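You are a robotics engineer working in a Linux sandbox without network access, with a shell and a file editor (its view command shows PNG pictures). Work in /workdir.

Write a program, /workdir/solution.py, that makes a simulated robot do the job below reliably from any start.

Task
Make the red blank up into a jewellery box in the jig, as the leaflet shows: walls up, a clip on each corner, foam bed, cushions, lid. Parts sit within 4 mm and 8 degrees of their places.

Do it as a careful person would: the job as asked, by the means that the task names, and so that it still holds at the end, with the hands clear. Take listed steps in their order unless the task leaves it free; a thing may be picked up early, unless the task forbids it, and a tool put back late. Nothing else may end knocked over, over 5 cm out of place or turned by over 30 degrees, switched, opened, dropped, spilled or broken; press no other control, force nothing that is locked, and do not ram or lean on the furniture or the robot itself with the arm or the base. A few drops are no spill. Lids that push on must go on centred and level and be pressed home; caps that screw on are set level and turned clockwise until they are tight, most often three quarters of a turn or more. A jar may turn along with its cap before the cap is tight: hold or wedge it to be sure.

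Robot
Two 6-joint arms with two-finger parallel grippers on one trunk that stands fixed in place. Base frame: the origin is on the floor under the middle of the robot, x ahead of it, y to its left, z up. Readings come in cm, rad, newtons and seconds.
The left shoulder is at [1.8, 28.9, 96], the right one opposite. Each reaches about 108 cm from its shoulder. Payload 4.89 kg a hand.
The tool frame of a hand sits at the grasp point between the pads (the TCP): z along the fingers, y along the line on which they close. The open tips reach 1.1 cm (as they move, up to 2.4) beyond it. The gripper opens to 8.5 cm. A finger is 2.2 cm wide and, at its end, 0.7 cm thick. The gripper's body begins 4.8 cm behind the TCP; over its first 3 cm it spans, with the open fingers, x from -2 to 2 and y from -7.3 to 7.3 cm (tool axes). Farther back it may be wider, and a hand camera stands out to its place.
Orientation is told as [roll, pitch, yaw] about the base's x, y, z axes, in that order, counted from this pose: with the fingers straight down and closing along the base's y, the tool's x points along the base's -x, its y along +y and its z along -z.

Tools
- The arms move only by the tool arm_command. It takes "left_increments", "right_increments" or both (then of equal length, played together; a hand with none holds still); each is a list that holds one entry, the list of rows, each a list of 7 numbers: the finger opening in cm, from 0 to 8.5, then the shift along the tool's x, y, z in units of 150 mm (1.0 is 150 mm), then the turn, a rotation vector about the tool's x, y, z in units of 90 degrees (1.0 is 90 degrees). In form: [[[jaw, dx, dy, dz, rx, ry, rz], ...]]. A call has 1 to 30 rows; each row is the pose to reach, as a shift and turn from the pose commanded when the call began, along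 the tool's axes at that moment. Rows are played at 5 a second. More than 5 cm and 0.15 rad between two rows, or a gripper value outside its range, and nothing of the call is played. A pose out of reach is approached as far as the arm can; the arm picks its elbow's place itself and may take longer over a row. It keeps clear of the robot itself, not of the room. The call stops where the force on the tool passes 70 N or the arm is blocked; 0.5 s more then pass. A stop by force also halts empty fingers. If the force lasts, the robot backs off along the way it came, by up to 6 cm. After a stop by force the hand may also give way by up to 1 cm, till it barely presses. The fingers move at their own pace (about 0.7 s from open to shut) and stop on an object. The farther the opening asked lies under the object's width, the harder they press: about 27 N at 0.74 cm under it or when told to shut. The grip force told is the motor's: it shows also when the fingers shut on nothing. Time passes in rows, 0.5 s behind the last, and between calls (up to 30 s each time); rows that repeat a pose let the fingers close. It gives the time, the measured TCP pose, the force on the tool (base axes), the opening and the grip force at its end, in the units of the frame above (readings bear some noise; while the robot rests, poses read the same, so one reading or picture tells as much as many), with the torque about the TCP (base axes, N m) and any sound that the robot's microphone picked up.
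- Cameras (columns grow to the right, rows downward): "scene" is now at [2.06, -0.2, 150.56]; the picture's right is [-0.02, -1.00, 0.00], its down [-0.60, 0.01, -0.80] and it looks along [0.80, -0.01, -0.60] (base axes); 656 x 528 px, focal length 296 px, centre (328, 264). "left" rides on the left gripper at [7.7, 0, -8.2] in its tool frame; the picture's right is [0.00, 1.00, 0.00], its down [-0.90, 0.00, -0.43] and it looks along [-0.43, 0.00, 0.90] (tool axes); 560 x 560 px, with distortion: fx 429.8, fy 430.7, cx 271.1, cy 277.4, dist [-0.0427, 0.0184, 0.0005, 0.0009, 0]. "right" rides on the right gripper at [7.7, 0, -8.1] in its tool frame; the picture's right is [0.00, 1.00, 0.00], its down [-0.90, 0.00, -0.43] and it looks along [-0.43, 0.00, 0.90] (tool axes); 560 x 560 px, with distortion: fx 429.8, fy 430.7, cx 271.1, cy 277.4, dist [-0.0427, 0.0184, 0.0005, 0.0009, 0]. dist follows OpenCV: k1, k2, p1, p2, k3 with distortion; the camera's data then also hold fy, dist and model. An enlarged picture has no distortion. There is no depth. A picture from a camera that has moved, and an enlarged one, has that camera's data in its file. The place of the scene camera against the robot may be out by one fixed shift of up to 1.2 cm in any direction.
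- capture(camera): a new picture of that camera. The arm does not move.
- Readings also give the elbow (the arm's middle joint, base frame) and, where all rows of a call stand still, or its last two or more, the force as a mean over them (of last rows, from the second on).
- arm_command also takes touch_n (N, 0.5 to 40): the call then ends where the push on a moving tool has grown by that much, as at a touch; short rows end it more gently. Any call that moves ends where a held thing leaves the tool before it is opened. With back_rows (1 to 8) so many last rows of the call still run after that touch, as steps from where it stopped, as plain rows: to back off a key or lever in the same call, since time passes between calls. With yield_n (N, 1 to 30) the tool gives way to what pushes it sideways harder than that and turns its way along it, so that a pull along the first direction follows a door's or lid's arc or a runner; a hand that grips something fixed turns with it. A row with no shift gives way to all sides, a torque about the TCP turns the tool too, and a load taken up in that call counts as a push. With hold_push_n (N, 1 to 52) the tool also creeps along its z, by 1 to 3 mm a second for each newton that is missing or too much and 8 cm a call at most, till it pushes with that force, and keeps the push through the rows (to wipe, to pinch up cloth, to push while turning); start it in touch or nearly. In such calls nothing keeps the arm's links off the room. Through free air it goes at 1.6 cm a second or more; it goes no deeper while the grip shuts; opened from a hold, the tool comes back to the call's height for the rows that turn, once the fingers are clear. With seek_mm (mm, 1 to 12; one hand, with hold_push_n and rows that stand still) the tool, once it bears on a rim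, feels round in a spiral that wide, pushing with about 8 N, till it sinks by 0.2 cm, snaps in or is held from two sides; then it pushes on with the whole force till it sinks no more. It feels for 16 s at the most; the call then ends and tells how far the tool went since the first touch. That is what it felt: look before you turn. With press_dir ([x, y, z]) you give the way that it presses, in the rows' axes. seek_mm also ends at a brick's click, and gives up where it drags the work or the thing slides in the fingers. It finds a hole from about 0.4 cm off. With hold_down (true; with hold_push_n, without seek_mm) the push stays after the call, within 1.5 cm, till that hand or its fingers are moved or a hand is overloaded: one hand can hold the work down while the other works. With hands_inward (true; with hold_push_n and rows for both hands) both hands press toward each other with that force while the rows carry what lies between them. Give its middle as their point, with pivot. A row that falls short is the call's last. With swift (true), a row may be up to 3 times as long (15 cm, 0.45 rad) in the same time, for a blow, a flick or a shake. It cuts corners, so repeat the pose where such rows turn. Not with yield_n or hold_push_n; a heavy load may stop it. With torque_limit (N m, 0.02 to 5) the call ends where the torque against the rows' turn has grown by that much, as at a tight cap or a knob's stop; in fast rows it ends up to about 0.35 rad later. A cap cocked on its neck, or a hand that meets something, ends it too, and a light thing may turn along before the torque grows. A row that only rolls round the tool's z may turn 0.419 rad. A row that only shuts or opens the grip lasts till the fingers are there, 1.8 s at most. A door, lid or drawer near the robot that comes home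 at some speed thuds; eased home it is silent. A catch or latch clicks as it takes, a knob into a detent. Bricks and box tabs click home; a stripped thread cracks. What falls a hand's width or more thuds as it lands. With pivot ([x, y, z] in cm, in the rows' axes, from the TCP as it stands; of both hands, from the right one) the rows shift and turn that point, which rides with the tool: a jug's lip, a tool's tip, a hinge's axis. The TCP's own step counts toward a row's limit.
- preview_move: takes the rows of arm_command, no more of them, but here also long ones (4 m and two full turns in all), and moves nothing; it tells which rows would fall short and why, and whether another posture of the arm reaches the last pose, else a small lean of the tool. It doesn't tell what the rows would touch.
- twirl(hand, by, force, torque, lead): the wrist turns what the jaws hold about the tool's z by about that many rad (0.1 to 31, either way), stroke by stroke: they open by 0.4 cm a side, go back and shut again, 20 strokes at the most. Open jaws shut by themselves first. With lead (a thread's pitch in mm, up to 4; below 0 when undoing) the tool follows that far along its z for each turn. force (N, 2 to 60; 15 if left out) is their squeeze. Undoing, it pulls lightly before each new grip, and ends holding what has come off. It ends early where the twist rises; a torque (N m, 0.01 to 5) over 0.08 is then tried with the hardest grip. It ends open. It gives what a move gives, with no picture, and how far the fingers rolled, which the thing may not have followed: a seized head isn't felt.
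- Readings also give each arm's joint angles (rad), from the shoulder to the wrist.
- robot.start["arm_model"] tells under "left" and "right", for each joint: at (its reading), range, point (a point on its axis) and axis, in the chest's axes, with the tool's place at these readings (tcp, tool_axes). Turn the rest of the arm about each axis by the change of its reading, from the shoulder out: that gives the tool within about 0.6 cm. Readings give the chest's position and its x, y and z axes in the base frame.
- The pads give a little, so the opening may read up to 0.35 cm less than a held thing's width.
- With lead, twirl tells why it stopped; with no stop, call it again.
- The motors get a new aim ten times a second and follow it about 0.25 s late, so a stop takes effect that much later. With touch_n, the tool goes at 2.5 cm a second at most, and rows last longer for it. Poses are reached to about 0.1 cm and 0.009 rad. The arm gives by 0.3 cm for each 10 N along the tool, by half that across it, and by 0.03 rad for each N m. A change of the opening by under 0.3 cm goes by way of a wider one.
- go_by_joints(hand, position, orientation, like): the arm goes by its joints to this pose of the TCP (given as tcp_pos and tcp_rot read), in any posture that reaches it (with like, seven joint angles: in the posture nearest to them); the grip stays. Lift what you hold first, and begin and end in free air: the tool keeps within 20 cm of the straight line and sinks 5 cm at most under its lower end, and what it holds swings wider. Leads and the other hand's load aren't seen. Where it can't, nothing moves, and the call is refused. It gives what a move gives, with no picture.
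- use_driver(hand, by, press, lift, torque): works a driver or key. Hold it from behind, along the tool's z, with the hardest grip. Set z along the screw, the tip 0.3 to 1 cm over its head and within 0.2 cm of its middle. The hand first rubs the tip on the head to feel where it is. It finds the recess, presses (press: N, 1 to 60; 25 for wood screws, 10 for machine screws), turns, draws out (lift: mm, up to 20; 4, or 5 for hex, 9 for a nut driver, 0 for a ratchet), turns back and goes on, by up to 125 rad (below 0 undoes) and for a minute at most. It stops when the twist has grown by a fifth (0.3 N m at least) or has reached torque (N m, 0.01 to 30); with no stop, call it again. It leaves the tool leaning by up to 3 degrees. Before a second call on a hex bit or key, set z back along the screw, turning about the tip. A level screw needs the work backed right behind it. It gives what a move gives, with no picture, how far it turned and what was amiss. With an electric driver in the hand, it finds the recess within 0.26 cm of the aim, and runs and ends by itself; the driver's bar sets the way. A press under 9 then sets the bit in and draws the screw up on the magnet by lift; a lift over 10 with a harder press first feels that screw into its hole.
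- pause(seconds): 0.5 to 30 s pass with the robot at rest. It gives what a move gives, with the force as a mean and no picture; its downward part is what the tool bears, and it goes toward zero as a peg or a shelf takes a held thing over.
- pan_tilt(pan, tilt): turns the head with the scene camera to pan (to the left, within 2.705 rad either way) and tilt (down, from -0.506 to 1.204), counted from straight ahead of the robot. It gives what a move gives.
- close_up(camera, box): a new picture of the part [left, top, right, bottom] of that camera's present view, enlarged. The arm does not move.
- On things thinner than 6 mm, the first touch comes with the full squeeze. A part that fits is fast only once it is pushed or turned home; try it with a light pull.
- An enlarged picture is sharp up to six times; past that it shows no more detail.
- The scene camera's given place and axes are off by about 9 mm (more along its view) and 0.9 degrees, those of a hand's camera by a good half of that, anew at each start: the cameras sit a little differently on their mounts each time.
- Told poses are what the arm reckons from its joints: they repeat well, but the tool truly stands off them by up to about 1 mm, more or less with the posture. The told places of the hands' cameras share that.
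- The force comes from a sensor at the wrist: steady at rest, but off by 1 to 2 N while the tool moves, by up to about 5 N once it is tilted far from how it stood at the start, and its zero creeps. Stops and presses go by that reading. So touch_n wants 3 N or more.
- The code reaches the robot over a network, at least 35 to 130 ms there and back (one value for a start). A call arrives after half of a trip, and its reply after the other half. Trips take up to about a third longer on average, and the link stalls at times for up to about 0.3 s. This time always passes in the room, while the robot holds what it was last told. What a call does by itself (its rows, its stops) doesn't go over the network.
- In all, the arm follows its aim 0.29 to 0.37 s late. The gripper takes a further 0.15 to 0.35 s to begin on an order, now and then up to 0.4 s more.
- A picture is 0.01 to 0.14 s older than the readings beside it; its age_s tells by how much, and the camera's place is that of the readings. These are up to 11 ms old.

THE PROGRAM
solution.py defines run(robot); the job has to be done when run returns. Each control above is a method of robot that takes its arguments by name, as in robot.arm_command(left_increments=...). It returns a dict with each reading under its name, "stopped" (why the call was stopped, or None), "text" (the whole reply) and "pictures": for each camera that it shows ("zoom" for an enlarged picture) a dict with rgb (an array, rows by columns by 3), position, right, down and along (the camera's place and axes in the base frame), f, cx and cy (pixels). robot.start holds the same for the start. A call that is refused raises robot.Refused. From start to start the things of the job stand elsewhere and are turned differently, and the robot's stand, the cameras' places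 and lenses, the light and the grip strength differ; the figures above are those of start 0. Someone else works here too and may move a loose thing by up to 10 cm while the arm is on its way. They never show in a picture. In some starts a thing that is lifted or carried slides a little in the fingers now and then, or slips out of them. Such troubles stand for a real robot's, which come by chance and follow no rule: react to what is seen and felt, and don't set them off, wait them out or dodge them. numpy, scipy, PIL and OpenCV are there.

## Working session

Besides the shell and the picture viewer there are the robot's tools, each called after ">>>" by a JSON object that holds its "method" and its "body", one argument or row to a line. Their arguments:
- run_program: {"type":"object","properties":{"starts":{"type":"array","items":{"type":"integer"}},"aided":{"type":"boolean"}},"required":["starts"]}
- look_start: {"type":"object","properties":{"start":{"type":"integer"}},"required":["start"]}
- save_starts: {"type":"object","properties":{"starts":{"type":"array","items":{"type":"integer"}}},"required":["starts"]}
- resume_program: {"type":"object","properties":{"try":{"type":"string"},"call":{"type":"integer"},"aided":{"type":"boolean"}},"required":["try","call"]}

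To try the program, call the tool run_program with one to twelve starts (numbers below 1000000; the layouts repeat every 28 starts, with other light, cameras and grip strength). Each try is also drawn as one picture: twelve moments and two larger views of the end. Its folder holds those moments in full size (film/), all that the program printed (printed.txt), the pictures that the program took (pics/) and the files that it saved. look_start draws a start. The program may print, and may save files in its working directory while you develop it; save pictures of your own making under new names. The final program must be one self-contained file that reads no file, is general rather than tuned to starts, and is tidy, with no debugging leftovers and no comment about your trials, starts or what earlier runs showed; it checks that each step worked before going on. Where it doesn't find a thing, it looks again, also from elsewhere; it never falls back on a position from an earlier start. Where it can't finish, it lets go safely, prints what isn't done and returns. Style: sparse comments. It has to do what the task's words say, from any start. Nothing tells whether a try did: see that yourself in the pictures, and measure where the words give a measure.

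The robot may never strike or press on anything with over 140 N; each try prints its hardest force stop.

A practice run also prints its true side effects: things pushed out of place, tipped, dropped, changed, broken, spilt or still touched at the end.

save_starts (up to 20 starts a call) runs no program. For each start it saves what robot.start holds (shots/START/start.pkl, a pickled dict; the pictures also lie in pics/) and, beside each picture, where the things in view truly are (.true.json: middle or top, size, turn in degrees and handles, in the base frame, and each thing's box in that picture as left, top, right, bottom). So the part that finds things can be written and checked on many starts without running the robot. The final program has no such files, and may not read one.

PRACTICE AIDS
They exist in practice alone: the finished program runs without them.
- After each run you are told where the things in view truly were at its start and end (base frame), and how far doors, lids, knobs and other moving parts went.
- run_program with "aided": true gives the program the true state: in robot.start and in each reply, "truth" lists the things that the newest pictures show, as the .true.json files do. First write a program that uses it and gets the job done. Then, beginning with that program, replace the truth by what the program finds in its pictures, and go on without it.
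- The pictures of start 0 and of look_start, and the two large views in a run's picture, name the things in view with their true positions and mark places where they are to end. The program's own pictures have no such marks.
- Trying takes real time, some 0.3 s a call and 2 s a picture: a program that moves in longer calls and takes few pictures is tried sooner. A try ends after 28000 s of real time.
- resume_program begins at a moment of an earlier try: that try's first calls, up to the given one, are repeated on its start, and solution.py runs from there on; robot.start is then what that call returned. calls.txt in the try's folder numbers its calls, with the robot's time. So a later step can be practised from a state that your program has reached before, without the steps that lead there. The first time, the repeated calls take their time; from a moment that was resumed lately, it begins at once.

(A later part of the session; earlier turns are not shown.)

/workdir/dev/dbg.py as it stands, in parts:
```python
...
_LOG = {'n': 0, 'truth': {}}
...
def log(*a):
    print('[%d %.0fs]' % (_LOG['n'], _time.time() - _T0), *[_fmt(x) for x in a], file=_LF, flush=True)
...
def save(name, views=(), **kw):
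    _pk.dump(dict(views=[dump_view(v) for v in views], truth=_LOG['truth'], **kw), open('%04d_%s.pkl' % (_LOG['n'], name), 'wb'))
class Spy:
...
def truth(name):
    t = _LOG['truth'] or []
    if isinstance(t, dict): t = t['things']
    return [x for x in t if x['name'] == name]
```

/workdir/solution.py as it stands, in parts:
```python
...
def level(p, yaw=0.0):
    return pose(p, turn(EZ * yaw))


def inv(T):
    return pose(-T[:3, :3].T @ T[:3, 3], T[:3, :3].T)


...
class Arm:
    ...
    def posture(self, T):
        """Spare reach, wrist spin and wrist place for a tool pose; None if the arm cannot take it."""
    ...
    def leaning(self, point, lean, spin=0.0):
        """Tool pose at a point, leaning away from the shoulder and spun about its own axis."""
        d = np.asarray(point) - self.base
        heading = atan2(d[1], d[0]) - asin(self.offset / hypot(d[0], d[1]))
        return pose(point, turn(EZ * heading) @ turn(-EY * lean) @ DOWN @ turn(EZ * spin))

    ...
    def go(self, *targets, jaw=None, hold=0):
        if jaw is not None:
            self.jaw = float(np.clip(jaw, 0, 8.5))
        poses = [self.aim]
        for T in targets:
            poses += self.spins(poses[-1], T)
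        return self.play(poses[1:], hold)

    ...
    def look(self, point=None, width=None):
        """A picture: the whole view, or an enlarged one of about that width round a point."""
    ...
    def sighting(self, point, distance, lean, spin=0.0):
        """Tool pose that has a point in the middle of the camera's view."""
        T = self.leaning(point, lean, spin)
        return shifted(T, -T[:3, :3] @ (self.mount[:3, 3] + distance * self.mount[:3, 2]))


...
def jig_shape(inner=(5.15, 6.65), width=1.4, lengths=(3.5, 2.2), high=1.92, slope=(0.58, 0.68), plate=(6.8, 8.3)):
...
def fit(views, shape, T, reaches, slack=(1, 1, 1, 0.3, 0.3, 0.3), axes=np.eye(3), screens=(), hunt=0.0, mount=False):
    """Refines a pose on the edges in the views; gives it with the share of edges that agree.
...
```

View /workdir/v/a.png

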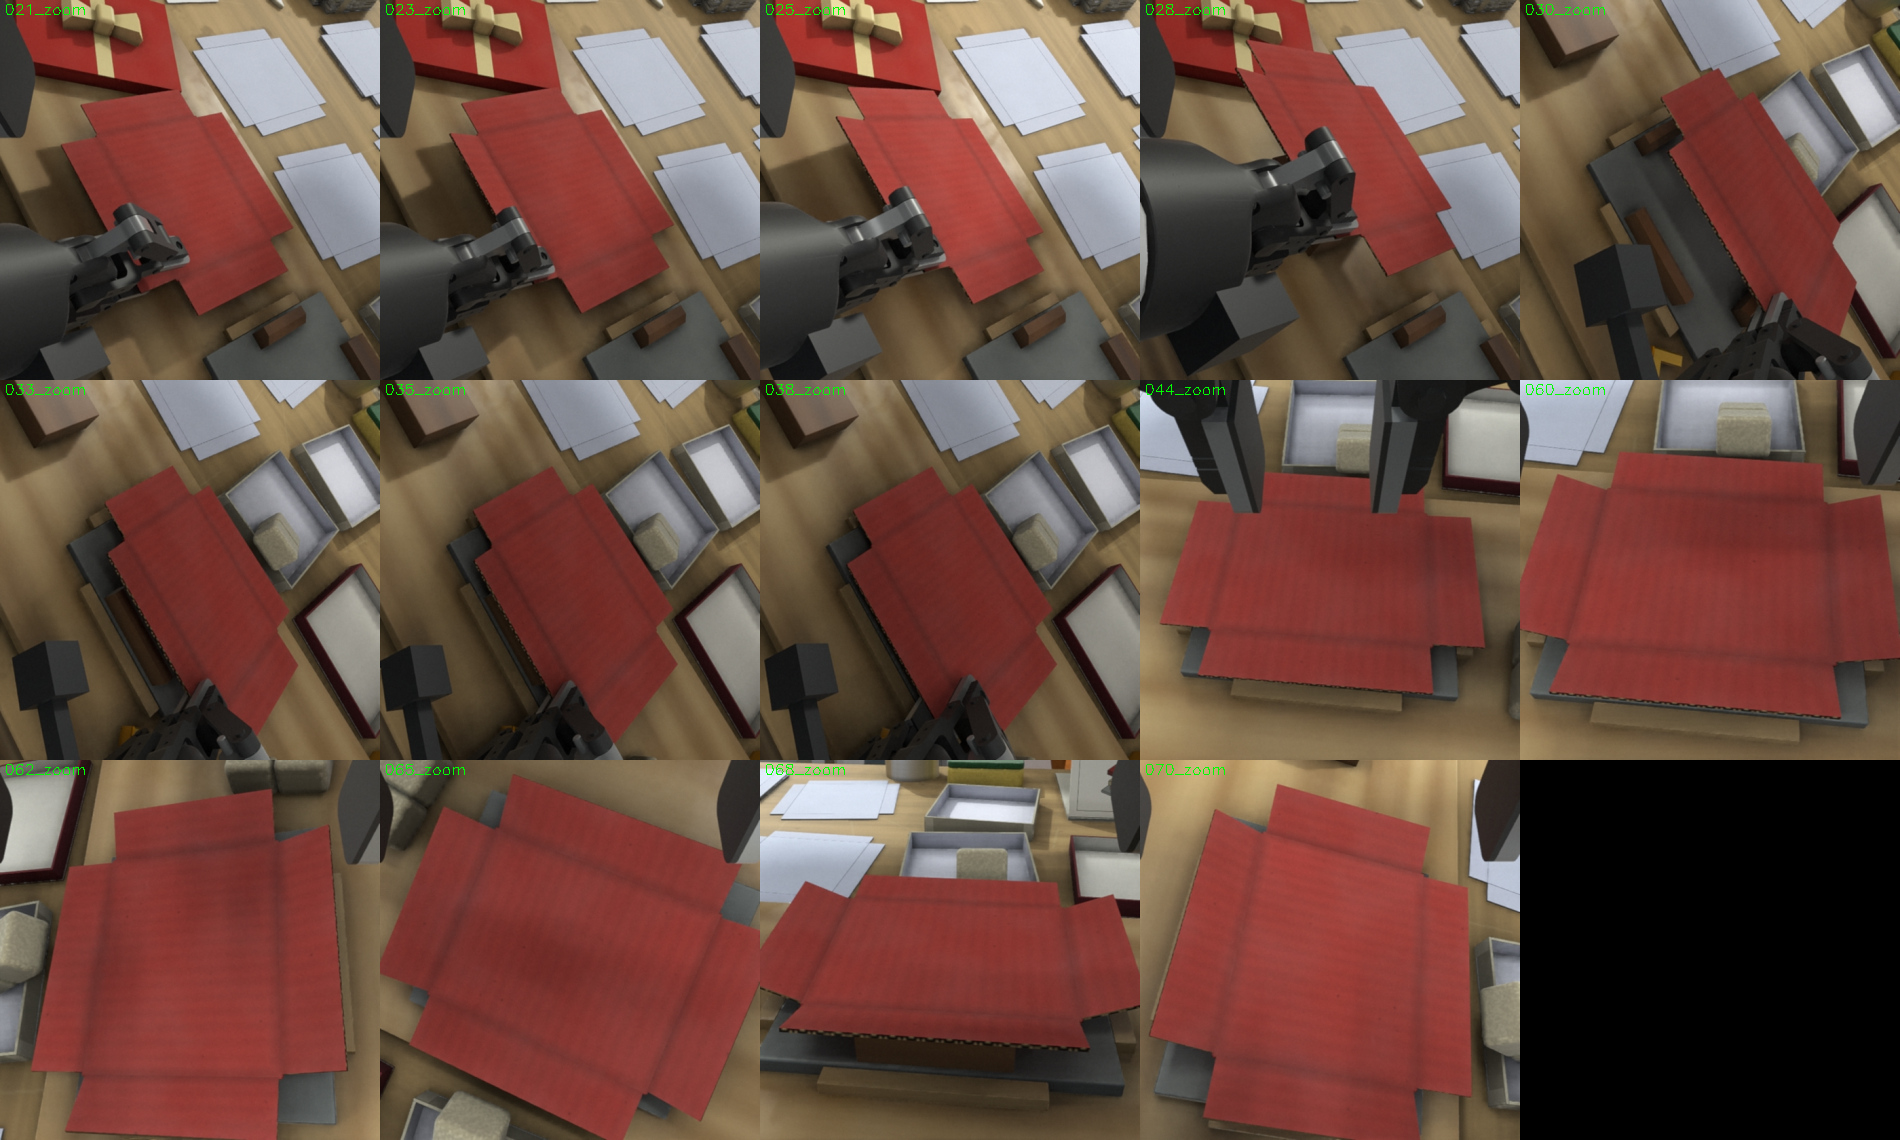

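```bash
cd /workdir; cat > dev/e_survey.py <<'E'
def run(robot):
    robot = Spy(robot)
    L, R = Arm(robot, 'left'), Arm(robot, 'right')
    b = np.array(truth('red tray blank')[0]['centre']); J = b + [2, -20.5, -2]
    seen = {}
    def note():
        for t in _LOG['truth']: seen[(t['name'], tuple(t['centre']))] = t
    L.go(L.leaning([50, 48, 105], 0.2))
    R.go(R.sighting(np.array([80, -10, 75.]), 50, 0.45, -2.8), hold=2); over = [R.look()]
    vs = []
    for lean, spin, d in [(0.3, -1.6, 27), (0.15, 0, 27), (0.55, 0, 30), (0.3, 1.6, 27), (0.45, 2.8, 27)]:
        R.go(R.sighting(J, d, lean, spin), hold=2); vs.append(R.look(J, 24))
    JS = jig_shape()
    T, a = fit(vs, JS, level(J), [0.3,0.3,0.2,0.15,0.1,0.1], slack=(2,2,2,0.003,0.003,0.1), hunt=1.5, mount=True)
    log(T, a, inv(R.told_mount) @ R.mount); save('cal', vs, jig=T); save('over', over, jig=T)
    vs = []
    for dx, dy in [(-5, 6), (13, 8), (15, -5), (13, -18), (15, -31), (6, -42), (-5, -32), (-5, -13)]:
        R.go(R.sighting(J + [dx, dy, 0], 34, 0.45, 2.8), hold=2); vs.append(R.look()); note()
    _LOG['truth'] = list(seen.values())
    save('survey', vs, jig=T)
    spins = [2.1, 0, -2.1]
    for k, t in enumerate(sorted(seen.values(), key=lambda t: -t['centre'][1])):
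        w = {'corner clip': 7, 'ring cushion': 12, 'foam bed': 24}.get(t['name'])
        if not w: continue
        p = np.array(t['centre']); vs = []
        for spin in spins:
            for lean in (0.1, 0.2, 0.3, 0.4, 0.5):
                S = R.sighting(p, 22 if w < 20 else 26, lean, spin)
                if R.posture(S) and R.posture(S)[0] > 3: break
            R.go(S, hold=2); vs.append(R.look(p, w))
        spins.reverse()
        save(t['name'].split()[1], vs, jig=T, thing=t)
    R.go(R.leaning([55, -45, 105], 0.2))
    vs = []
    for lean, spin, d in [(0.3, -1.6, 30), (0.15, 0, 30), (0.55, 0, 33), (0.3, 1.6, 30), (0.45, 2.8, 30)]:
        L.go(L.sighting(b, d, lean, spin), hold=2); vs.append(L.look(b, 27))
    save('lcal', vs, jig=T, thing=truth('red tray blank')[0])
    L.go(L.sighting(b + [0, 22, 0], 42, 0.45, 2.8), hold=2); save('lover', [L.look()], jig=T)
    t = truth('ribboned lid')[0]; p = np.array(t['centre']); vs = []
    for spin in (2.1, 0, -2.1):
        L.go(L.sighting(p, 29, 0.15, spin), hold=2); vs.append(L.look(p, 26))
    save('lid', vs, jig=T, thing=t)
E
cat dev/c[0-9]_*.py dev/dbg.py dev/e_survey.py > solution.py
```

```text
(no output)
```

>>> {"method": "run_program", "body": {
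  "starts": [0,1,4,5,8,12,16,19,21,27],
  "aided": true
}}

```text
start 0: the program ran to its end; ended at 152 s after 90 calls; force stops 0; side effects: none; picture: runs/010_start0/film.png
truly, at the start (base frame, cm): red tray blank middle [84.2, 9.0, 77.1], turned -90.0 degrees; corner clip middle [70.9, -11.7, 73.8], turned -165.0 degrees; corner clip middle [93.7, -39.7, 75.2], turned 28.0 degrees; corner clip middle [75.5, -4.3, 75.2], turned -116.0 degrees; corner clip middle [86.1, -26.1, 75.2], turned -93.0 degrees; foam bed middle [80.3, -45.8, 75.2], turned 110.0 degrees; ring cushion middle [99.5, -34.2, 75.0], turned 103.0 degrees; ring cushion middle [87.4, -31.8, 75.7], turned 104.0 degrees; ribboned lid middle [84.5, 31.0, 76.1], turned -173.0 degrees; red tray blank near wall middle [77.7, 9.0, 77.1], turned to -0.0 degrees (shut 90.0, open 0.0); red tray blank left wall middle [84.2, 17.0, 77.1], turned to -0.0 degrees (shut 90.0, open 0.0); red tray blank right wall middle [84.2, 1.0, 77.1], turned to -0.0 degrees (shut 90.0, open 0.0); red tray blank far wall middle [90.7, 9.0, 77.1], turned to -0.0 degrees (shut 90.0, open 0.0)
truly, at the end (base frame, cm): red tray blank middle [84.2, 9.0, 77.1], turned -90.0 degrees; corner clip middle [70.9, -11.7, 73.8], turned -165.0 degrees; corner clip middle [93.7, -39.7, 75.2], turned 28.0 degrees; corner clip middle [75.5, -4.3, 75.2], turned -116.0 degrees; corner clip middle [86.1, -26.1, 75.2], turned -93.0 degrees; foam bed middle [80.3, -45.8, 75.2], turned 110.0 degrees; ring cushion middle [99.5, -34.2, 75.0], turned 103.0 degrees; ring cushion middle [87.4, -31.8, 75.7], turned 104.0 degrees; ribboned lid middle [84.5, 31.0, 76.1], turned -173.0 degrees; red tray blank left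 wall middle [84.2, 17.0, 77.1], turned to -0.0 degrees (shut 90.0, open 0.0); red tray blank far wall middle [90.7, 9.0, 77.1], turned to -0.0 degrees (shut 90.0, open 0.0); red tray blank near wall middle [77.7, 9.0, 77.1], turned to -0.0 degrees (shut 90.0, open 0.0); front left blank near short wall middle [98.5, 20.7, 73.1], turned to 0.0 degrees (shut 0.0, open 90.0); front left blank left long wall middle [104.7, 27.0, 73.1], turned to 0.0 degrees (shut 0.0, open 90.0); batch card middle [102.0, 39.0, 73.1], turned -90.0 degrees; box blank middle [105.0, 21.0, 73.1], turned -87.0 degrees
truly, parts that move: red tray blank near wall turns from 90 (shut) to 0 (open) degrees: -0 at the start, -0 to -0 on the way, -0 at the end; red tray blank left wall turns from 90 (shut) to 0 (open) degrees: -0 at the start, -0 to -0 on the way, -0 at the end; red tray blank right wall turns from 90 (shut) to 0 (open) degrees: -0 at the start, -0 to -0 on the way, -0 at the end; red tray blank far wall turns from 90 (shut) to 0 (open) degrees: -0 at the start, -0 to -0 on the way, -0 at the end; front right blank near short wall turns from 0 (shut) to 90 (open) degrees: 0 at the start, 0 to 0 on the way, 0 at the end; front right blank right long wall turns from 0 (shut) to 90 (open) degrees: 0 at the start, 0 to 0 on the way, 0 at the end; kitchen scale tare button slides from 0 (shut) to 2 (open) mm: -0 at the start, -0 to -0 on the way, -0 at the end; front left blank near short wall turns from 0 (shut) to 90 (open) degrees: 0 at the start, 0 to 0 on the way, 0 at the end

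start 1: the program ran to its end; ended at 160 s after 90 calls; force stops 0; side effects: none; picture: runs/010_start1/film.png
truly, at the start (base frame, cm): red tray blank middle [84.2, -1.0, 77.1], turned -90.0 degrees; corner clip middle [97.0, -49.4, 74.2], turned -90.0 degrees; corner clip middle [76.4, -27.5, 75.2], turned 43.0 degrees; corner clip middle [97.3, -44.1, 74.2], turned -111.0 degrees; corner clip middle [87.3, -40.7, 75.2], turned 73.0 degrees; foam bed middle [90.2, -59.4, 75.2], turned 177.0 degrees; ring cushion middle [81.5, -35.0, 75.7], turned -101.0 degrees; ring cushion middle [99.3, -22.8, 75.8], turned -87.0 degrees; ribboned lid middle [85.9, 17.1, 76.1], turned -22.0 degrees; red tray blank near wall middle [77.7, -1.0, 77.1], turned to -0.0 degrees (shut 90.0, open 0.0); red tray blank left wall middle [84.2, 7.0, 77.1], turned to -0.0 degrees (shut 90.0, open 0.0); red tray blank right wall middle [84.2, -9.0, 77.1], turned to -0.0 degrees (shut 90.0, open 0.0)
truly, at the end (base frame, cm): red tray blank middle [84.2, -1.0, 77.1], turned -90.0 degrees; corner clip middle [97.0, -49.4, 74.2], turned -90.0 degrees; corner clip middle [76.4, -27.5, 75.2], turned 43.0 degrees; corner clip middle [97.3, -44.1, 74.2], turned -111.0 degrees; corner clip middle [87.3, -40.7, 75.2], turned 73.0 degrees; foam bed middle [90.2, -59.4, 75.2], turned 177.0 degrees; ring cushion middle [81.5, -35.0, 75.7], turned -101.0 degrees; ring cushion middle [99.3, -22.8, 75.8], turned -87.0 degrees; ribboned lid middle [85.9, 17.1, 76.1], turned -22.0 degrees; red tray blank left wall middle [84.2, 7.0, 77.1], turned to -0.0 degrees (shut 90.0, open 0.0); red tray blank far wall middle [90.7, -1.0, 77.1], turned to -0.0 degrees (shut 90.0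, open 0.0); red tray blank near wall middle [77.7, -1.0, 77.1], turned to -0.0 degrees (shut 90.0, open 0.0); front left blank near short wall middle [98.5, 10.6, 73.1], turned to 0.0 degrees (shut 0.0, open 90.0); red tray blank right wall middle [84.2, -9.0, 77.1], turned to -0.0 degrees (shut 90.0, open 0.0); box blank middle [105.0, 11.0, 73.1], turned -87.0 degrees; front left blank left long wall middle [104.7, 17.0, 73.1], turned to 0.0 degrees (shut 0.0, open 90.0)
truly, parts that move: red tray blank near wall turns from 90 (shut) to 0 (open) degrees: -0 at the start, -0 to -0 on the way, -0 at the end; red tray blank left wall turns from 90 (shut) to 0 (open) degrees: -0 at the start, -0 to -0 on the way, -0 at the end; red tray blank right wall turns from 90 (shut) to 0 (open) degrees: -0 at the start, -0 to -0 on the way, -0 at the end; red tray blank far wall turns from 90 (shut) to 0 (open) degrees: -0 at the start, -0 to -0 on the way, -0 at the end; front right blank near short wall turns from 0 (shut) to 90 (open) degrees: 0 at the start, 0 to 0 on the way, 0 at the end; front right blank right long wall turns from 0 (shut) to 90 (open) degrees: 0 at the start, 0 to 0 on the way, 0 at the end; front left blank near short wall turns from 0 (shut) to 90 (open) degrees: 0 at the start, 0 to 0 on the way, 0 at the end; front left blank left long wall turns from 0 (shut) to 90 (open) degrees: 0 at the start, 0 to 0 on the way, 0 at the end

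start 4: the program ran to its end; ended at 151 s after 90 calls; force stops 0; side effects: none; picture: runs/010_start4/film.png
truly, at the start (base frame, cm): red tray blank middle [79.2, 19.0, 77.1], turned -90.0 degrees; corner clip middle [88.7, -31.6, 75.2], turned 1.0 degrees; corner clip middle [81.4, -24.8, 75.2], turned 73.0 degrees; corner clip middle [95.1, -5.2, 74.4], turned -129.0 degrees; foam bed middle [75.9, -39.8, 75.2], turned 32.0 degrees; ring cushion middle [88.8, -16.5, 75.7], turned 103.0 degrees; ring cushion middle [70.2, -20.6, 75.7], turned -92.0 degrees; ribboned lid middle [81.5, 44.8, 75.9], turned 133.0 degrees; red tray blank near wall middle [72.7, 19.0, 77.1], turned to -0.0 degrees (shut 90.0, open 0.0); red tray blank left wall middle [79.2, 27.0, 77.1], turned to -0.0 degrees (shut 90.0, open 0.0); red tray blank right wall middle [79.2, 11.0, 77.1], turned to -0.0 degrees (shut 90.0, open 0.0); red tray blank far wall middle [85.7, 19.0, 77.1], turned to -0.0 degrees (shut 90.0, open 0.0); plywood board middle [79.2, 1.0, 75.0], turned -90.0 degrees; front left blank near short wall middle [93.5, 30.6, 73.1], turned to 0.0 degrees (shut 0.0, open 90.0); forming jig middle [81.2, -1.5, 75.7], turned -90.0 degrees; front right blank near short wall middle [93.5, 14.4, 73.1], turned to 0.0 degrees (shut 0.0, open 90.0)
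truly, at the end (base frame, cm): red tray blank middle [79.2, 19.0, 77.1], turned -90.0 degrees; corner clip middle [88.7, -31.6, 75.2], turned 1.0 degrees; corner clip middle [81.4, -24.8, 75.2], turned 73.0 degrees; corner clip middle [95.1, -5.2, 74.4], turned -129.0 degrees; foam bed middle [75.9, -39.8, 75.2], turned 32.0 degrees; ring cushion middle [88.8, -16.5, 75.7], turned 103.0 degrees; ring cushion middle [70.2, -20.6, 75.7], turned -92.0 degrees; ribboned lid middle [81.5, 44.8, 75.9], turned 133.0 degrees; red tray blank left wall middle [79.2, 27.0, 77.1], turned to -0.0 degrees (shut 90.0, open 0.0); front left blank near short wall middle [93.5, 30.6, 73.1], turned to 0.0 degrees (shut 0.0, open 90.0); batch card middle [97.0, 49.0, 73.1], turned -90.0 degrees; front left blank left long wall middle [99.7, 37.0, 73.1], turned to 0.0 degrees (shut 0.0, open 90.0); red tray blank far wall middle [85.7, 19.0, 77.1], turned to -0.0 degrees (shut 90.0, open 0.0); red tray blank near wall middle [72.7, 19.0, 77.1], turned to -0.0 degrees (shut 90.0, open 0.0); box blank middle [100.0, 31.0, 73.1], turned -87.0 degrees; front left blank right long wall middle [100.3, 25.0, 73.1], turned to 0.0 degrees (shut 0.0, open 90.0)
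truly, parts that move: red tray blank near wall turns from 90 (shut) to 0 (open) degrees: -0 at the start, -0 to -0 on the way, -0 at the end; red tray blank left wall turns from 90 (shut) to 0 (open) degrees: -0 at the start, -0 to -0 on the way, -0 at the end; red tray blank right wall turns from 90 (shut) to 0 (open) degrees: -0 at the start, -0 to -0 on the way, -0 at the end; red tray blank far wall turns from 90 (shut) to 0 (open) degrees: -0 at the start, -0 to -0 on the way, -0 at the end; front left blank near short wall turns from 0 (shut) to 90 (open) degrees: 0 at the start, 0 to 0 on the way, 0 at the end; front right blank near short wall turns from 0 (shut) to 90 (open) degrees: 0 at the start, 0 to 0 on the way, 0 at the end; front right blank right long wall turns from 0 (shut) to 90 (open) degrees: 0 at the start, 0 to 0 on the way, 0 at the end; front left blank left long wall turns from 0 (shut) to 90 (open) degrees: 0 at the start, 0 to 0 on the way, 0 at the end

start 5: the program ran to its end; ended at 161 s after 90 calls; force stops 0; side effects: none; picture: runs/010_start5/film.png
truly, at the start (base frame, cm): red tray blank middle [79.2, 14.0, 77.1], turned -90.0 degrees; corner clip middle [87.1, -34.3, 75.2], turned 93.0 degrees; corner clip middle [69.0, -16.1, 75.2], turned -52.0 degrees; corner clip middle [92.4, -18.3, 74.4], turned 124.0 degrees; corner clip middle [71.0, -10.6, 75.2], turned 59.0 degrees; foam bed middle [79.2, -37.5, 75.2], turned -90.0 degrees; ring cushion middle [70.1, -39.1, 75.7], turned -14.0 degrees; ring cushion middle [76.8, -49.6, 74.8], turned 80.0 degrees; ribboned lid middle [74.4, 33.5, 76.1], turned 108.0 degrees; red tray blank near wall middle [72.7, 14.0, 77.1], turned to -0.0 degrees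 (shut 90.0, open 0.0); red tray blank left wall middle [79.2, 22.0, 77.1], turned to -0.0 degrees (shut 90.0, open 0.0); red tray blank right wall middle [79.2, 6.0, 77.1], turned to -0.0 degrees (shut 90.0, open 0.0); red tray blank far wall middle [85.7, 14.0, 77.1], turned to -0.0 degrees (shut 90.0, open 0.0); forming jig middle [81.2, -6.5, 75.7], turned -90.0 degrees; plywood board middle [79.2, -4.0, 75.0], turned -90.0 degrees; front left blank near short wall middle [93.5, 25.6, 73.1], turned to 0.0 degrees (shut 0.0, open 90.0)
truly, at the end (base frame, cm): red tray blank middle [79.2, 14.0, 77.1], turned -90.0 degrees; corner clip middle [87.1, -34.3, 75.2], turned 93.0 degrees; corner clip middle [69.0, -16.1, 75.2], turned -52.0 degrees; corner clip middle [92.4, -18.3, 74.4], turned 124.0 degrees; corner clip middle [71.0, -10.6, 75.2], turned 59.0 degrees; foam bed middle [79.2, -37.5, 75.2], turned -90.0 degrees; ring cushion middle [70.1, -39.1, 75.7], turned -14.0 degrees; ring cushion middle [76.8, -49.6, 74.8], turned 80.0 degrees; ribboned lid middle [74.4, 33.5, 76.1], turned 108.0 degrees; red tray blank left wall middle [79.2, 22.0, 77.1], turned to -0.0 degrees (shut 90.0, open 0.0); red tray blank near wall middle [72.7, 14.0, 77.1], turned to -0.0 degrees (shut 90.0, open 0.0); red tray blank far wall middle [85.7, 14.0, 77.1], turned to -0.0 degrees (shut 90.0, open 0.0); front left blank near short wall middle [93.5, 25.6, 73.1], turned to 0.0 degrees (shut 0.0, open 90.0); red tray blank right wall middle [79.2, 6.0, 77.1], turned to -0.0 degrees (shut 90.0, open 0.0); front left blank left long wall middle [99.7, 32.0, 73.1], turned to 0.0 degrees (shut 0.0, open 90.0); box blank middle [100.0, 26.0, 73.1], turned -87.0 degrees
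truly, parts that move: red tray blank near wall turns from 90 (shut) to 0 (open) degrees: -0 at the start, -0 to -0 on the way, -0 at the end; red tray blank left wall turns from 90 (shut) to 0 (open) degrees: -0 at the start, -0 to -0 on the way, -0 at the end; red tray blank right wall turns from 90 (shut) to 0 (open) degrees: -0 at the start, -0 to -0 on the way, -0 at the end; red tray blank far wall turns from 90 (shut) to 0 (open) degrees: -0 at the start, -0 to -0 on the way, -0 at the end; front left blank near short wall turns from 0 (shut) to 90 (open) degrees: 0 at the start, 0 to 0 on the way, 0 at the end; front right blank near short wall turns from 0 (shut) to 90 (open) degrees: 0 at the start, 0 to 0 on the way, 0 at the end; front right blank right long wall turns from 0 (shut) to 90 (open) degrees: 0 at the start, 0 to 0 on the way, 0 at the end; front left blank left long wall turns from 0 (shut) to 90 (open) degrees: 0 at the start, 0 to 0 on the way, 0 at the end

start 8: the program ran to its end; ended at 159 s after 90 calls; force stops 0; side effects: none; picture: runs/010_start8/film.png
truly, at the start (base frame, cm): red tray blank middle [84.2, 9.0, 77.1], turned -90.0 degrees; corner clip middle [75.6, -13.7, 75.2], turned 25.0 degrees; corner clip middle [97.1, -10.7, 74.6], turned 102.0 degrees; corner clip middle [72.9, -22.1, 74.1], turned -26.0 degrees; corner clip middle [95.0, -36.9, 75.2], turned 66.0 degrees; foam bed middle [78.1, -43.5, 75.2], turned -155.0 degrees; ring cushion middle [79.7, -30.5, 75.7], turned 100.0 degrees; ring cushion middle [99.3, -29.6, 75.8], turned -51.0 degrees; ribboned lid middle [90.2, 29.2, 76.1], turned -154.0 degrees; red tray blank near wall middle [77.7, 9.0, 77.1], turned to -0.0 degrees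 (shut 90.0, open 0.0); red tray blank left wall middle [84.2, 17.0, 77.1], turned to -0.0 degrees (shut 90.0, open 0.0)
truly, at the end (base frame, cm): red tray blank middle [84.2, 9.0, 77.1], turned -90.0 degrees; corner clip middle [75.6, -13.7, 75.2], turned 25.0 degrees; corner clip middle [72.9, -22.1, 74.1], turned -26.0 degrees; corner clip middle [95.0, -36.9, 75.2], turned 66.0 degrees; foam bed middle [78.1, -43.5, 75.2], turned -155.0 degrees; ring cushion middle [79.7, -30.5, 75.7], turned 100.0 degrees; ring cushion middle [99.3, -29.6, 75.8], turned -51.0 degrees; ribboned lid middle [90.2, 29.2, 76.1], turned -154.0 degrees; red tray blank left wall middle [84.2, 17.0, 77.1], turned to -0.0 degrees (shut 90.0, open 0.0); front left blank near short wall middle [98.5, 20.7, 73.1], turned to 0.0 degrees (shut 0.0, open 90.0); red tray blank far wall middle [90.7, 9.0, 77.1], turned to -0.0 degrees (shut 90.0, open 0.0); front left blank left long wall middle [104.7, 27.0, 73.1], turned to 0.0 degrees (shut 0.0, open 90.0); box blank middle [105.0, 21.0, 73.1], turned -87.0 degrees; red tray blank near wall middle [77.7, 9.0, 77.1], turned to -0.0 degrees (shut 90.0, open 0.0); front left blank right long wall middle [105.3, 15.0, 73.1], turned to 0.0 degrees (shut 0.0, open 90.0); batch card middle [102.0, 39.0, 73.1], turned -90.0 degrees
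truly, parts that move: red tray blank near wall turns from 90 (shut) to 0 (open) degrees: -0 at the start, -0 to -0 on the way, -0 at the end; red tray blank left wall turns from 90 (shut) to 0 (open) degrees: -0 at the start, -0 to -0 on the way, -0 at the end; red tray blank right wall turns from 90 (shut) to 0 (open) degrees: -0 at the start, -0 to -0 on the way, -0 at the end; red tray blank far wall turns from 90 (shut) to 0 (open) degrees: -0 at the start, -0 to -0 on the way, -0 at the end; front right blank near short wall turns from 0 (shut) to 90 (open) degrees: 0 at the start, 0 to 0 on the way, 0 at the end; front right blank right long wall turns from 0 (shut) to 90 (open) degrees: 0 at the start, 0 to 0 on the way, 0 at the end; kitchen scale tare button slides from 0 (shut) to 2 (open) mm: -0 at the start, -0 to -0 on the way, -0 at the end; front left blank near short wall turns from 0 (shut) to 90 (open) degrees: 0 at the start, 0 to 0 on the way, 0 at the end

start 12: the program ran to its end; ended at 155 s after 90 calls; force stops 0; side effects: none; picture: runs/010_start12/film.png
truly, at the start (base frame, cm): red tray blank middle [84.2, 14.0, 77.1], turned -90.0 degrees; corner clip middle [100.9, -9.6, 74.0], turned 75.0 degrees; corner clip middle [101.0, -26.2, 74.0], turned 89.0 degrees; corner clip middle [76.0, 3.5, 75.2], turned -138.0 degrees; corner clip middle [78.1, -44.1, 75.2], turned 8.0 degrees; foam bed middle [88.1, -36.8, 75.2], turned -16.0 degrees; ring cushion middle [75.6, -33.4, 75.7], turned 43.0 degrees; ring cushion middle [74.1, -14.4, 75.7], turned -20.0 degrees; ribboned lid middle [81.1, 36.7, 76.1], turned 172.0 degrees; red tray blank near wall middle [77.7, 14.0, 77.1], turned to -0.0 degrees (shut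 90.0, open 0.0); red tray blank left wall middle [84.2, 22.0, 77.1], turned to -0.0 degrees (shut 90.0, open 0.0); red tray blank right wall middle [84.2, 6.0, 77.1], turned to -0.0 degrees (shut 90.0, open 0.0); red tray blank far wall middle [90.7, 14.0, 77.1], turned to -0.0 degrees (shut 90.0, open 0.0); forming jig middle [86.2, -6.5, 75.7], turned -90.0 degrees; plywood board middle [84.2, -4.0, 75.0], turned -90.0 degrees; front left blank near short wall middle [98.5, 25.6, 73.1], turned to 0.0 degrees (shut 0.0, open 90.0)
truly, at the end (base frame, cm): red tray blank middle [84.2, 14.0, 77.1], turned -90.0 degrees; corner clip middle [101.0, -26.2, 74.0], turned 89.0 degrees; corner clip middle [76.0, 3.5, 75.2], turned -138.0 degrees; corner clip middle [78.1, -44.1, 75.2], turned 8.0 degrees; foam bed middle [88.1, -36.8, 75.2], turned -16.0 degrees; ring cushion middle [75.6, -33.4, 75.7], turned 43.0 degrees; ring cushion middle [74.1, -14.4, 75.7], turned -20.0 degrees; ribboned lid middle [81.1, 36.7, 76.1], turned 172.0 degrees; red tray blank left wall middle [84.2, 22.0, 77.1], turned to -0.0 degrees (shut 90.0, open 0.0); red tray blank near wall middle [77.7, 14.0, 77.1], turned to -0.0 degrees (shut 90.0, open 0.0); red tray blank far wall middle [90.7, 14.0, 77.1], turned to -0.0 degrees (shut 90.0, open 0.0); front left blank near short wall middle [98.5, 25.6, 73.1], turned to 0.0 degrees (shut 0.0, open 90.0); front left blank left long wall middle [104.7, 32.0, 73.1], turned to 0.0 degrees (shut 0.0, open 90.0); batch card middle [102.0, 44.0, 73.1], turned -90.0 degrees; red tray blank right wall middle [84.2, 6.0, 77.1], turned to -0.0 degrees (shut 90.0, open 0.0); box blank middle [105.0, 26.0, 73.1], turned -87.0 degrees
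truly, parts that move: red tray blank near wall turns from 90 (shut) to 0 (open) degrees: -0 at the start, -0 to -0 on the way, -0 at the end; red tray blank left wall turns from 90 (shut) to 0 (open) degrees: -0 at the start, -0 to -0 on the way, -0 at the end; red tray blank right wall turns from 90 (shut) to 0 (open) degrees: -0 at the start, -0 to -0 on the way, -0 at the end; red tray blank far wall turns from 90 (shut) to 0 (open) degrees: -0 at the start, -0 to -0 on the way, -0 at the end; front left blank near short wall turns from 0 (shut) to 90 (open) degrees: 0 at the start, 0 to 0 on the way, 0 at the end; front right blank near short wall turns from 0 (shut) to 90 (open) degrees: 0 at the start, 0 to 0 on the way, 0 at the end; front right blank right long wall turns from 0 (shut) to 90 (open) degrees: 0 at the start, 0 to 0 on the way, 0 at the end; kitchen scale tare button slides from 0 (shut) to 2 (open) mm: -0 at the start, -0 to -0 on the way, -0 at the end

start 16: the program ran to its end; ended at 151 s after 90 calls; force stops 0; side effects: none; picture: runs/010_start16/film.png
truly, at the start (base frame, cm): red tray blank middle [79.2, 19.0, 77.1], turned -90.0 degrees; corner clip middle [95.2, -21.4, 74.1], turned -162.0 degrees; corner clip middle [83.7, -37.3, 75.2], turned -29.0 degrees; corner clip middle [89.0, -33.9, 75.2], turned 104.0 degrees; corner clip middle [84.2, -14.0, 75.2], turned -115.0 degrees; foam bed middle [73.2, -35.4, 75.2], turned -173.0 degrees; ring cushion middle [72.4, -14.9, 75.7], turned 18.0 degrees; ring cushion middle [69.3, -6.8, 75.7], turned -108.0 degrees; ribboned lid middle [78.1, 45.0, 75.8], turned -88.0 degrees; red tray blank left wall middle [79.2, 27.0, 77.1], turned to -0.0 degrees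 (shut 90.0, open 0.0); red tray blank near wall middle [72.7, 19.0, 77.1], turned to -0.0 degrees (shut 90.0, open 0.0); red tray blank far wall middle [85.7, 19.0, 77.1], turned to -0.0 degrees (shut 90.0, open 0.0); red tray blank right wall middle [79.2, 11.0, 77.1], turned to -0.0 degrees (shut 90.0, open 0.0); front left blank near short wall middle [93.5, 30.6, 73.1], turned to 0.0 degrees (shut 0.0, open 90.0); forming jig middle [81.2, -1.5, 75.7], turned -90.0 degrees; plywood board middle [79.2, 1.0, 75.0], turned -90.0 degrees
truly, at the end (base frame, cm): red tray blank middle [79.2, 19.0, 77.1], turned -90.0 degrees; corner clip middle [95.2, -21.4, 74.1], turned -162.0 degrees; corner clip middle [83.7, -37.3, 75.2], turned -29.0 degrees; corner clip middle [89.0, -33.9, 75.2], turned 104.0 degrees; corner clip middle [84.2, -14.0, 75.2], turned -115.0 degrees; foam bed middle [73.2, -35.4, 75.2], turned -173.0 degrees; ring cushion middle [72.4, -14.9, 75.7], turned 18.0 degrees; ring cushion middle [69.3, -6.8, 75.7], turned -108.0 degrees; ribboned lid middle [78.1, 45.0, 75.8], turned -88.0 degrees; red tray blank left wall middle [79.2, 27.0, 77.1], turned to -0.0 degrees (shut 90.0, open 0.0); front left blank near short wall middle [93.5, 30.6, 73.1], turned to 0.0 degrees (shut 0.0, open 90.0); red tray blank near wall middle [72.7, 19.0, 77.1], turned to -0.0 degrees (shut 90.0, open 0.0); red tray blank far wall middle [85.7, 19.0, 77.1], turned to -0.0 degrees (shut 90.0, open 0.0); batch card middle [97.0, 49.0, 73.1], turned -90.0 degrees; front left blank left long wall middle [99.7, 37.0, 73.1], turned to 0.0 degrees (shut 0.0, open 90.0); box blank middle [100.0, 31.0, 73.1], turned -87.0 degrees
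truly, parts that move: red tray blank left wall turns from 90 (shut) to 0 (open) degrees: -0 at the start, -0 to -0 on the way, -0 at the end; red tray blank near wall turns from 90 (shut) to 0 (open) degrees: -0 at the start, -0 to -0 on the way, -0 at the end; red tray blank far wall turns from 90 (shut) to 0 (open) degrees: -0 at the start, -0 to -0 on the way, -0 at the end; red tray blank right wall turns from 90 (shut) to 0 (open) degrees: -0 at the start, -0 to -0 on the way, -0 at the end; front left blank near short wall turns from 0 (shut) to 90 (open) degrees: 0 at the start, 0 to 0 on the way, 0 at the end; front right blank near short wall turns from 0 (shut) to 90 (open) degrees: 0 at the start, 0 to 0 on the way, 0 at the end; front right blank right long wall turns from 0 (shut) to 90 (open) degrees: 0 at the start, 0 to 0 on the way, 0 at the end; front left blank left long wall turns from 0 (shut) to 90 (open) degrees: 0 at the start, 0 to 0 on the way, 0 at the end

start 19: the program ran to its end; ended at 153 s after 90 calls; force stops 0; side effects: none; picture: runs/010_start19/film.png
truly, at the start (base frame, cm): red tray blank middle [74.2, 9.0, 77.1], turned -90.0 degrees; corner clip middle [63.5, -8.1, 75.2], turned -9.0 degrees; corner clip middle [90.0, -4.9, 73.5], turned 172.0 degrees; corner clip middle [86.8, -13.2, 74.0], turned 84.0 degrees; corner clip middle [70.8, -28.4, 75.2], turned -49.0 degrees; foam bed middle [77.2, -43.0, 75.2], turned 149.0 degrees; ring cushion middle [89.5, -27.7, 75.5], turned 58.0 degrees; ring cushion middle [64.2, -44.2, 75.7], turned 34.0 degrees; ribboned lid middle [82.3, 32.4, 75.8], turned -83.0 degrees; red tray blank near wall middle [67.7, 9.0, 77.1], turned to -0.0 degrees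 (shut 90.0, open 0.0); red tray blank left wall middle [74.2, 17.0, 77.1], turned to -0.0 degrees (shut 90.0, open 0.0); red tray blank right wall middle [74.2, 1.0, 77.1], turned to -0.0 degrees (shut 90.0, open 0.0); forming jig middle [76.2, -11.5, 75.7], turned -90.0 degrees; plywood board middle [74.2, -9.0, 75.0], turned -90.0 degrees; red tray blank far wall middle [80.7, 9.0, 77.1], turned to -0.0 degrees (shut 90.0, open 0.0)
truly, at the end (base frame, cm): red tray blank middle [74.2, 9.0, 77.1], turned -90.0 degrees; corner clip middle [63.5, -8.1, 75.2], turned -9.0 degrees; corner clip middle [90.0, -4.9, 73.5], turned 172.0 degrees; corner clip middle [86.8, -13.2, 74.0], turned 84.0 degrees; corner clip middle [70.8, -28.4, 75.2], turned -49.0 degrees; foam bed middle [77.2, -43.0, 75.2], turned 149.0 degrees; ring cushion middle [89.5, -27.7, 75.5], turned 58.0 degrees; ring cushion middle [64.2, -44.2, 75.7], turned 34.0 degrees; ribboned lid middle [82.3, 32.4, 75.8], turned -83.0 degrees; red tray blank left wall middle [74.2, 17.0, 77.1], turned to -0.0 degrees (shut 90.0, open 0.0); front left blank near short wall middle [88.5, 20.6, 73.1], turned to 0.0 degrees (shut 0.0, open 90.0); front left blank left long wall middle [94.7, 27.0, 73.1], turned to 0.0 degrees (shut 0.0, open 90.0); batch card middle [92.0, 39.0, 73.1], turned -90.0 degrees; red tray blank far wall middle [80.7, 9.0, 77.1], turned to -0.0 degrees (shut 90.0, open 0.0); box blank middle [95.0, 21.0, 73.1], turned -87.0 degrees; front left blank right long wall middle [95.3, 15.0, 73.1], turned to 0.0 degrees (shut 0.0, open 90.0)
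truly, parts that move: red tray blank near wall turns from 90 (shut) to 0 (open) degrees: -0 at the start, -0 to -0 on the way, -0 at the end; red tray blank left wall turns from 90 (shut) to 0 (open) degrees: -0 at the start, -0 to -0 on the way, -0 at the end; red tray blank right wall turns from 90 (shut) to 0 (open) degrees: -0 at the start, -0 to -0 on the way, -0 at the end; red tray blank far wall turns from 90 (shut) to 0 (open) degrees: -0 at the start, -0 to -0 on the way, -0 at the end; front right blank near short wall turns from 0 (shut) to 90 (open) degrees: 0 at the start, 0 to 0 on the way, 0 at the end; front right blank right long wall turns from 0 (shut) to 90 (open) degrees: 0 at the start, 0 to 0 on the way, 0 at the end; front left blank near short wall turns from 0 (shut) to 90 (open) degrees: 0 at the start, 0 to 0 on the way, 0 at the end; front left blank left long wall turns from 0 (shut) to 90 (open) degrees: 0 at the start, 0 to 0 on the way, 0 at the end

start 21: the program ran to its end; ended at 157 s after 90 calls; force stops 0; side effects: none; picture: runs/010_start21/film.png
truly, at the start (base frame, cm): red tray blank middle [84.2, -1.0, 77.1], turned -90.0 degrees; corner clip middle [96.9, -37.2, 74.5], turned 125.0 degrees; corner clip middle [90.1, -40.8, 75.2], turned -40.0 degrees; corner clip middle [73.9, -13.2, 75.2], turned 145.0 degrees; corner clip middle [74.4, -49.9, 75.2], turned -61.0 degrees; foam bed middle [81.8, -62.0, 74.9], turned 85.0 degrees; ring cushion middle [75.4, -22.8, 75.7], turned -160.0 degrees; ring cushion middle [93.8, -48.5, 75.7], turned -157.0 degrees; ribboned lid middle [85.3, 20.1, 76.1], turned 171.0 degrees; red tray blank near wall middle [77.7, -1.0, 77.1], turned to -0.0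 degrees (shut 90.0, open 0.0); red tray blank left wall middle [84.2, 7.0, 77.1], turned to -0.0 degrees (shut 90.0, open 0.0); red tray blank right wall middle [84.2, -9.0, 77.1], turned to -0.0 degrees (shut 90.0, open 0.0); red tray blank far wall middle [90.7, -1.0, 77.1], turned to -0.0 degrees (shut 90.0, open 0.0)
truly, at the end (base frame, cm): red tray blank middle [84.2, -1.0, 77.1], turned -90.0 degrees; corner clip middle [96.9, -37.2, 74.5], turned 125.0 degrees; corner clip middle [90.1, -40.8, 75.2], turned -40.0 degrees; corner clip middle [73.9, -13.2, 75.2], turned 145.0 degrees; corner clip middle [74.4, -49.9, 75.2], turned -61.0 degrees; foam bed middle [81.8, -62.0, 74.9], turned 85.0 degrees; ring cushion middle [75.4, -22.8, 75.7], turned -160.0 degrees; ring cushion middle [93.8, -48.5, 75.7], turned -157.0 degrees; ribboned lid middle [85.3, 20.1, 76.1], turned 171.0 degrees; red tray blank left wall middle [84.2, 7.0, 77.1], turned to -0.0 degrees (shut 90.0, open 0.0); red tray blank far wall middle [90.7, -1.0, 77.1], turned to -0.0 degrees (shut 90.0, open 0.0); red tray blank near wall middle [77.7, -1.0, 77.1], turned to -0.0 degrees (shut 90.0, open 0.0); front left blank near short wall middle [98.5, 10.6, 73.1], turned to 0.0 degrees (shut 0.0, open 90.0); front left blank left long wall middle [104.7, 17.0, 73.1], turned to 0.0 degrees (shut 0.0, open 90.0); box blank middle [105.0, 11.0, 73.1], turned -87.0 degrees; batch card middle [102.0, 29.0, 73.1], turned -90.0 degrees
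truly, parts that move: red tray blank near wall turns from 90 (shut) to 0 (open) degrees: -0 at the start, -0 to -0 on the way, -0 at the end; red tray blank left wall turns from 90 (shut) to 0 (open) degrees: -0 at the start, -0 to -0 on the way, -0 at the end; red tray blank right wall turns from 90 (shut) to 0 (open) degrees: -0 at the start, -0 to -0 on the way, -0 at the end; red tray blank far wall turns from 90 (shut) to 0 (open) degrees: -0 at the start, -0 to -0 on the way, -0 at the end; front right blank near short wall turns from 0 (shut) to 90 (open) degrees: 0 at the start, 0 to 0 on the way, 0 at the end; front right blank right long wall turns from 0 (shut) to 90 (open) degrees: 0 at the start, 0 to 0 on the way, 0 at the end; front left blank near short wall turns from 0 (shut) to 90 (open) degrees: 0 at the start, 0 to 0 on the way, 0 at the end; front left blank left long wall turns from 0 (shut) to 90 (open) degrees: 0 at the start, 0 to 0 on the way, 0 at the end

start 27: the program ran to its end; ended at 160 s after 90 calls; force stops 0; side effects: none; picture: runs/010_start27/film.png
truly, at the start (base frame, cm): red tray blank middle [84.2, 4.0, 77.1], turned -90.0 degrees; corner clip middle [90.5, -28.7, 75.2], turned 27.0 degrees; corner clip middle [97.9, -29.0, 74.0], turned -3.0 degrees; corner clip middle [76.1, -29.9, 75.2], turned -109.0 degrees; foam bed middle [83.6, -51.5, 75.2], turned 91.0 degrees; ring cushion middle [99.5, -7.3, 74.5], turned 107.0 degrees; ring cushion middle [97.7, -35.1, 75.9], turned -66.0 degrees; ribboned lid middle [90.7, 26.0, 75.9], turned 123.0 degrees; red tray blank near wall middle [77.7, 4.0, 77.1], turned to -0.0 degrees (shut 90.0, open 0.0); red tray blank left wall middle [84.2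, 12.0, 77.1], turned to -0.0 degrees (shut 90.0, open 0.0); forming jig middle [86.2, -16.5, 75.7], turned -90.0 degrees; plywood board middle [84.2, -14.0, 75.0], turned -90.0 degrees; red tray blank right wall middle [84.2, -4.0, 77.1], turned to -0.0 degrees (shut 90.0, open 0.0); red tray blank far wall middle [90.7, 4.0, 77.1], turned to -0.0 degrees (shut 90.0, open 0.0)
truly, at the end (base frame, cm): red tray blank middle [84.2, 4.0, 77.1], turned -90.0 degrees; corner clip middle [90.5, -28.7, 75.2], turned 27.0 degrees; corner clip middle [97.9, -29.0, 74.0], turned -3.0 degrees; corner clip middle [76.1, -29.9, 75.2], turned -109.0 degrees; foam bed middle [83.6, -51.5, 75.2], turned 91.0 degrees; ring cushion middle [99.5, -7.3, 74.5], turned 107.0 degrees; ring cushion middle [97.7, -35.1, 75.9], turned -66.0 degrees; ribboned lid middle [90.7, 26.0, 75.9], turned 123.0 degrees; red tray blank left wall middle [84.2, 12.0, 77.1], turned to -0.0 degrees (shut 90.0, open 0.0); front left blank near short wall middle [98.5, 15.7, 73.1], turned to 0.0 degrees (shut 0.0, open 90.0); red tray blank far wall middle [90.7, 4.0, 77.1], turned to -0.0 degrees (shut 90.0, open 0.0); front left blank left long wall middle [104.7, 22.0, 73.1], turned to 0.0 degrees (shut 0.0, open 90.0); box blank middle [105.0, 16.0, 73.1], turned -87.0 degrees; batch card middle [102.0, 34.0, 73.1], turned -90.0 degrees; red tray blank near wall middle [77.7, 4.0, 77.1], turned to -0.0 degrees (shut 90.0, open 0.0); front left blank right long wall middle [105.3, 10.0, 73.1], turned to 0.0 degrees (shut 0.0, open 90.0)
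truly, parts that move: red tray blank near wall turns from 90 (shut) to 0 (open) degrees: -0 at the start, -0 to -0 on the way, -0 at the end; red tray blank left wall turns from 90 (shut) to 0 (open) degrees: -0 at the start, -0 to -0 on the way, -0 at the end; red tray blank right wall turns from 90 (shut) to 0 (open) degrees: -0 at the start, -0 to -0 on the way, -0 at the end; red tray blank far wall turns from 90 (shut) to 0 (open) degrees: -0 at the start, -0 to -0 on the way, -0 at the end; front right blank near short wall turns from 0 (shut) to 90 (open) degrees: 0 at the start, 0 to 0 on the way, 0 at the end; front right blank right long wall turns from 0 (shut) to 90 (open) degrees: -0 at the start, -0 to -0 on the way, -0 at the end; front left blank near short wall turns from 0 (shut) to 90 (open) degrees: 0 at the start, 0 to 0 on the way, 0 at the end; front left blank right long wall turns from 0 (shut) to 90 (open) degrees: 0 at the start, 0 to 0 on the way, 0 at the end
```

```bash
cd /workdir; for d in runs/010_*; do echo $d; cut -c1-250 $d/log.txt; done; du -sh runs; df -h . | tail -1
```

```text
runs/010_start0
[13 20s] [[1.0, 0.003, -0.001, 86.268], [-0.003, 1.0, -0.001, -11.438], [0.001, 0.001, 1.0, 74.983], [0.0, 0.0, 0.0, 1.0]] 0.886 [[1.0, -0.0, 0.001, -0.038], [0.0, 1.0, -0.002, 0.283], [-0.001, 0.002, 1.0, 0.421], [0.0, 0.0, 0.0, 1.0]]
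runs/010_start1
[13 21s] [[1.0, 0.001, -0.002, 86.158], [-0.001, 1.0, -0.002, -21.457], [0.002, 0.002, 1.0, 74.98], [0.0, 0.0, 0.0, 1.0]] 0.864 [[1.0, 0.003, 0.007, -0.299], [-0.003, 1.0, -0.007, -0.036], [-0.007, 0.007, 1.0, -0.413], [0.0, 0.0, 0.0, 1.0]]
runs/010_start12
[13 22s] [[1.0, -0.0, -0.0, 86.208], [0.0, 1.0, 0.001, -6.576], [0.0, -0.001, 1.0, 74.873], [0.0, 0.0, 0.0, 1.0]] 0.861 [[1.0, -0.004, 0.0, -0.524], [0.004, 1.0, -0.0, -0.377], [-0.0, 0.0, 1.0, -0.829], [0.0, 0.0, 0.0, 1.0]]
runs/010_start16
[13 23s] [[1.0, 0.005, -0.001, 81.191], [-0.005, 1.0, -0.001, -1.523], [0.001, 0.001, 1.0, 75.108], [0.0, 0.0, 0.0, 1.0]] 0.92 [[1.0, -0.0, -0.008, 0.093], [0.0, 1.0, -0.004, -0.08], [0.008, 0.004, 1.0, -0.326], [0.0, 0.0, 0.0, 1.0]]
runs/010_start19
[13 22s] [[1.0, 0.002, -0.002, 76.24], [-0.002, 1.0, -0.001, -11.515], [0.002, 0.001, 1.0, 75.026], [0.0, 0.0, 0.0, 1.0]] 0.895 [[1.0, 0.006, 0.006, -0.176], [-0.006, 1.0, -0.002, 0.467], [-0.006, 0.002, 1.0, 0.59], [0.0, 0.0, 0.0, 1.0]]
runs/010_start21
[13 21s] [[1.0, 0.004, -0.001, 86.279], [-0.004, 1.0, -0.0, -21.526], [0.001, 0.0, 1.0, 75.018], [0.0, 0.0, 0.0, 1.0]] 0.9 [[1.0, 0.005, -0.006, -0.263], [-0.005, 1.0, -0.0, 0.612], [0.006, 0.0, 1.0, -0.009], [0.0, 0.0, 0.0, 1.0]]
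runs/010_start27
[13 22s] [[1.0, 0.005, -0.002, 86.287], [-0.005, 1.0, -0.0, -16.474], [0.002, 0.0, 1.0, 75.034], [0.0, 0.0, 0.0, 1.0]] 0.873 [[1.0, -0.004, -0.01, 0.603], [0.004, 1.0, -0.001, -0.089], [0.01, 0.001, 1.0, -0.61], [0.0, 0.0, 0.0, 1.0]]
runs/010_start4
[13 22s] [[1.0, 0.0, -0.002, 81.231], [-0.0, 1.0, 0.0, -1.512], [0.002, -0.0, 1.0, 75.058], [0.0, 0.0, 0.0, 1.0]] 0.881 [[1.0, -0.006, 0.007, -0.308], [0.006, 1.0, 0.0, 0.528], [-0.007, 0.0, 1.0, -0.507], [0.0, 0.0, 0.0, 1.0]]
runs/010_start5
[13 21s] [[1.0, 0.005, -0.002, 81.249], [-0.005, 1.0, -0.0, -6.567], [0.002, 0.0, 1.0, 74.996], [0.0, 0.0, 0.0, 1.0]] 0.913 [[1.0, 0.006, 0.007, 0.822], [-0.006, 1.0, -0.001, -0.103], [-0.007, 0.001, 1.0, 0.252], [0.0, 0.0, 0.0, 1.0]]
runs/010_start8
[13 22s] [[1.0, -0.004, -0.003, 86.195], [0.004, 1.0, 0.001, -11.588], [0.003, -0.001, 1.0, 75.111], [0.0, 0.0, 0.0, 1.0]] 0.856 [[1.0, 0.003, 0.008, 0.304], [-0.003, 1.0, -0.008, 0.643], [-0.008, 0.008, 1.0, 0.569], [0.0, 0.0, 0.0, 1.0]]
442M	runs
/dev/vda        252G  1.9G   80G   3% /
```

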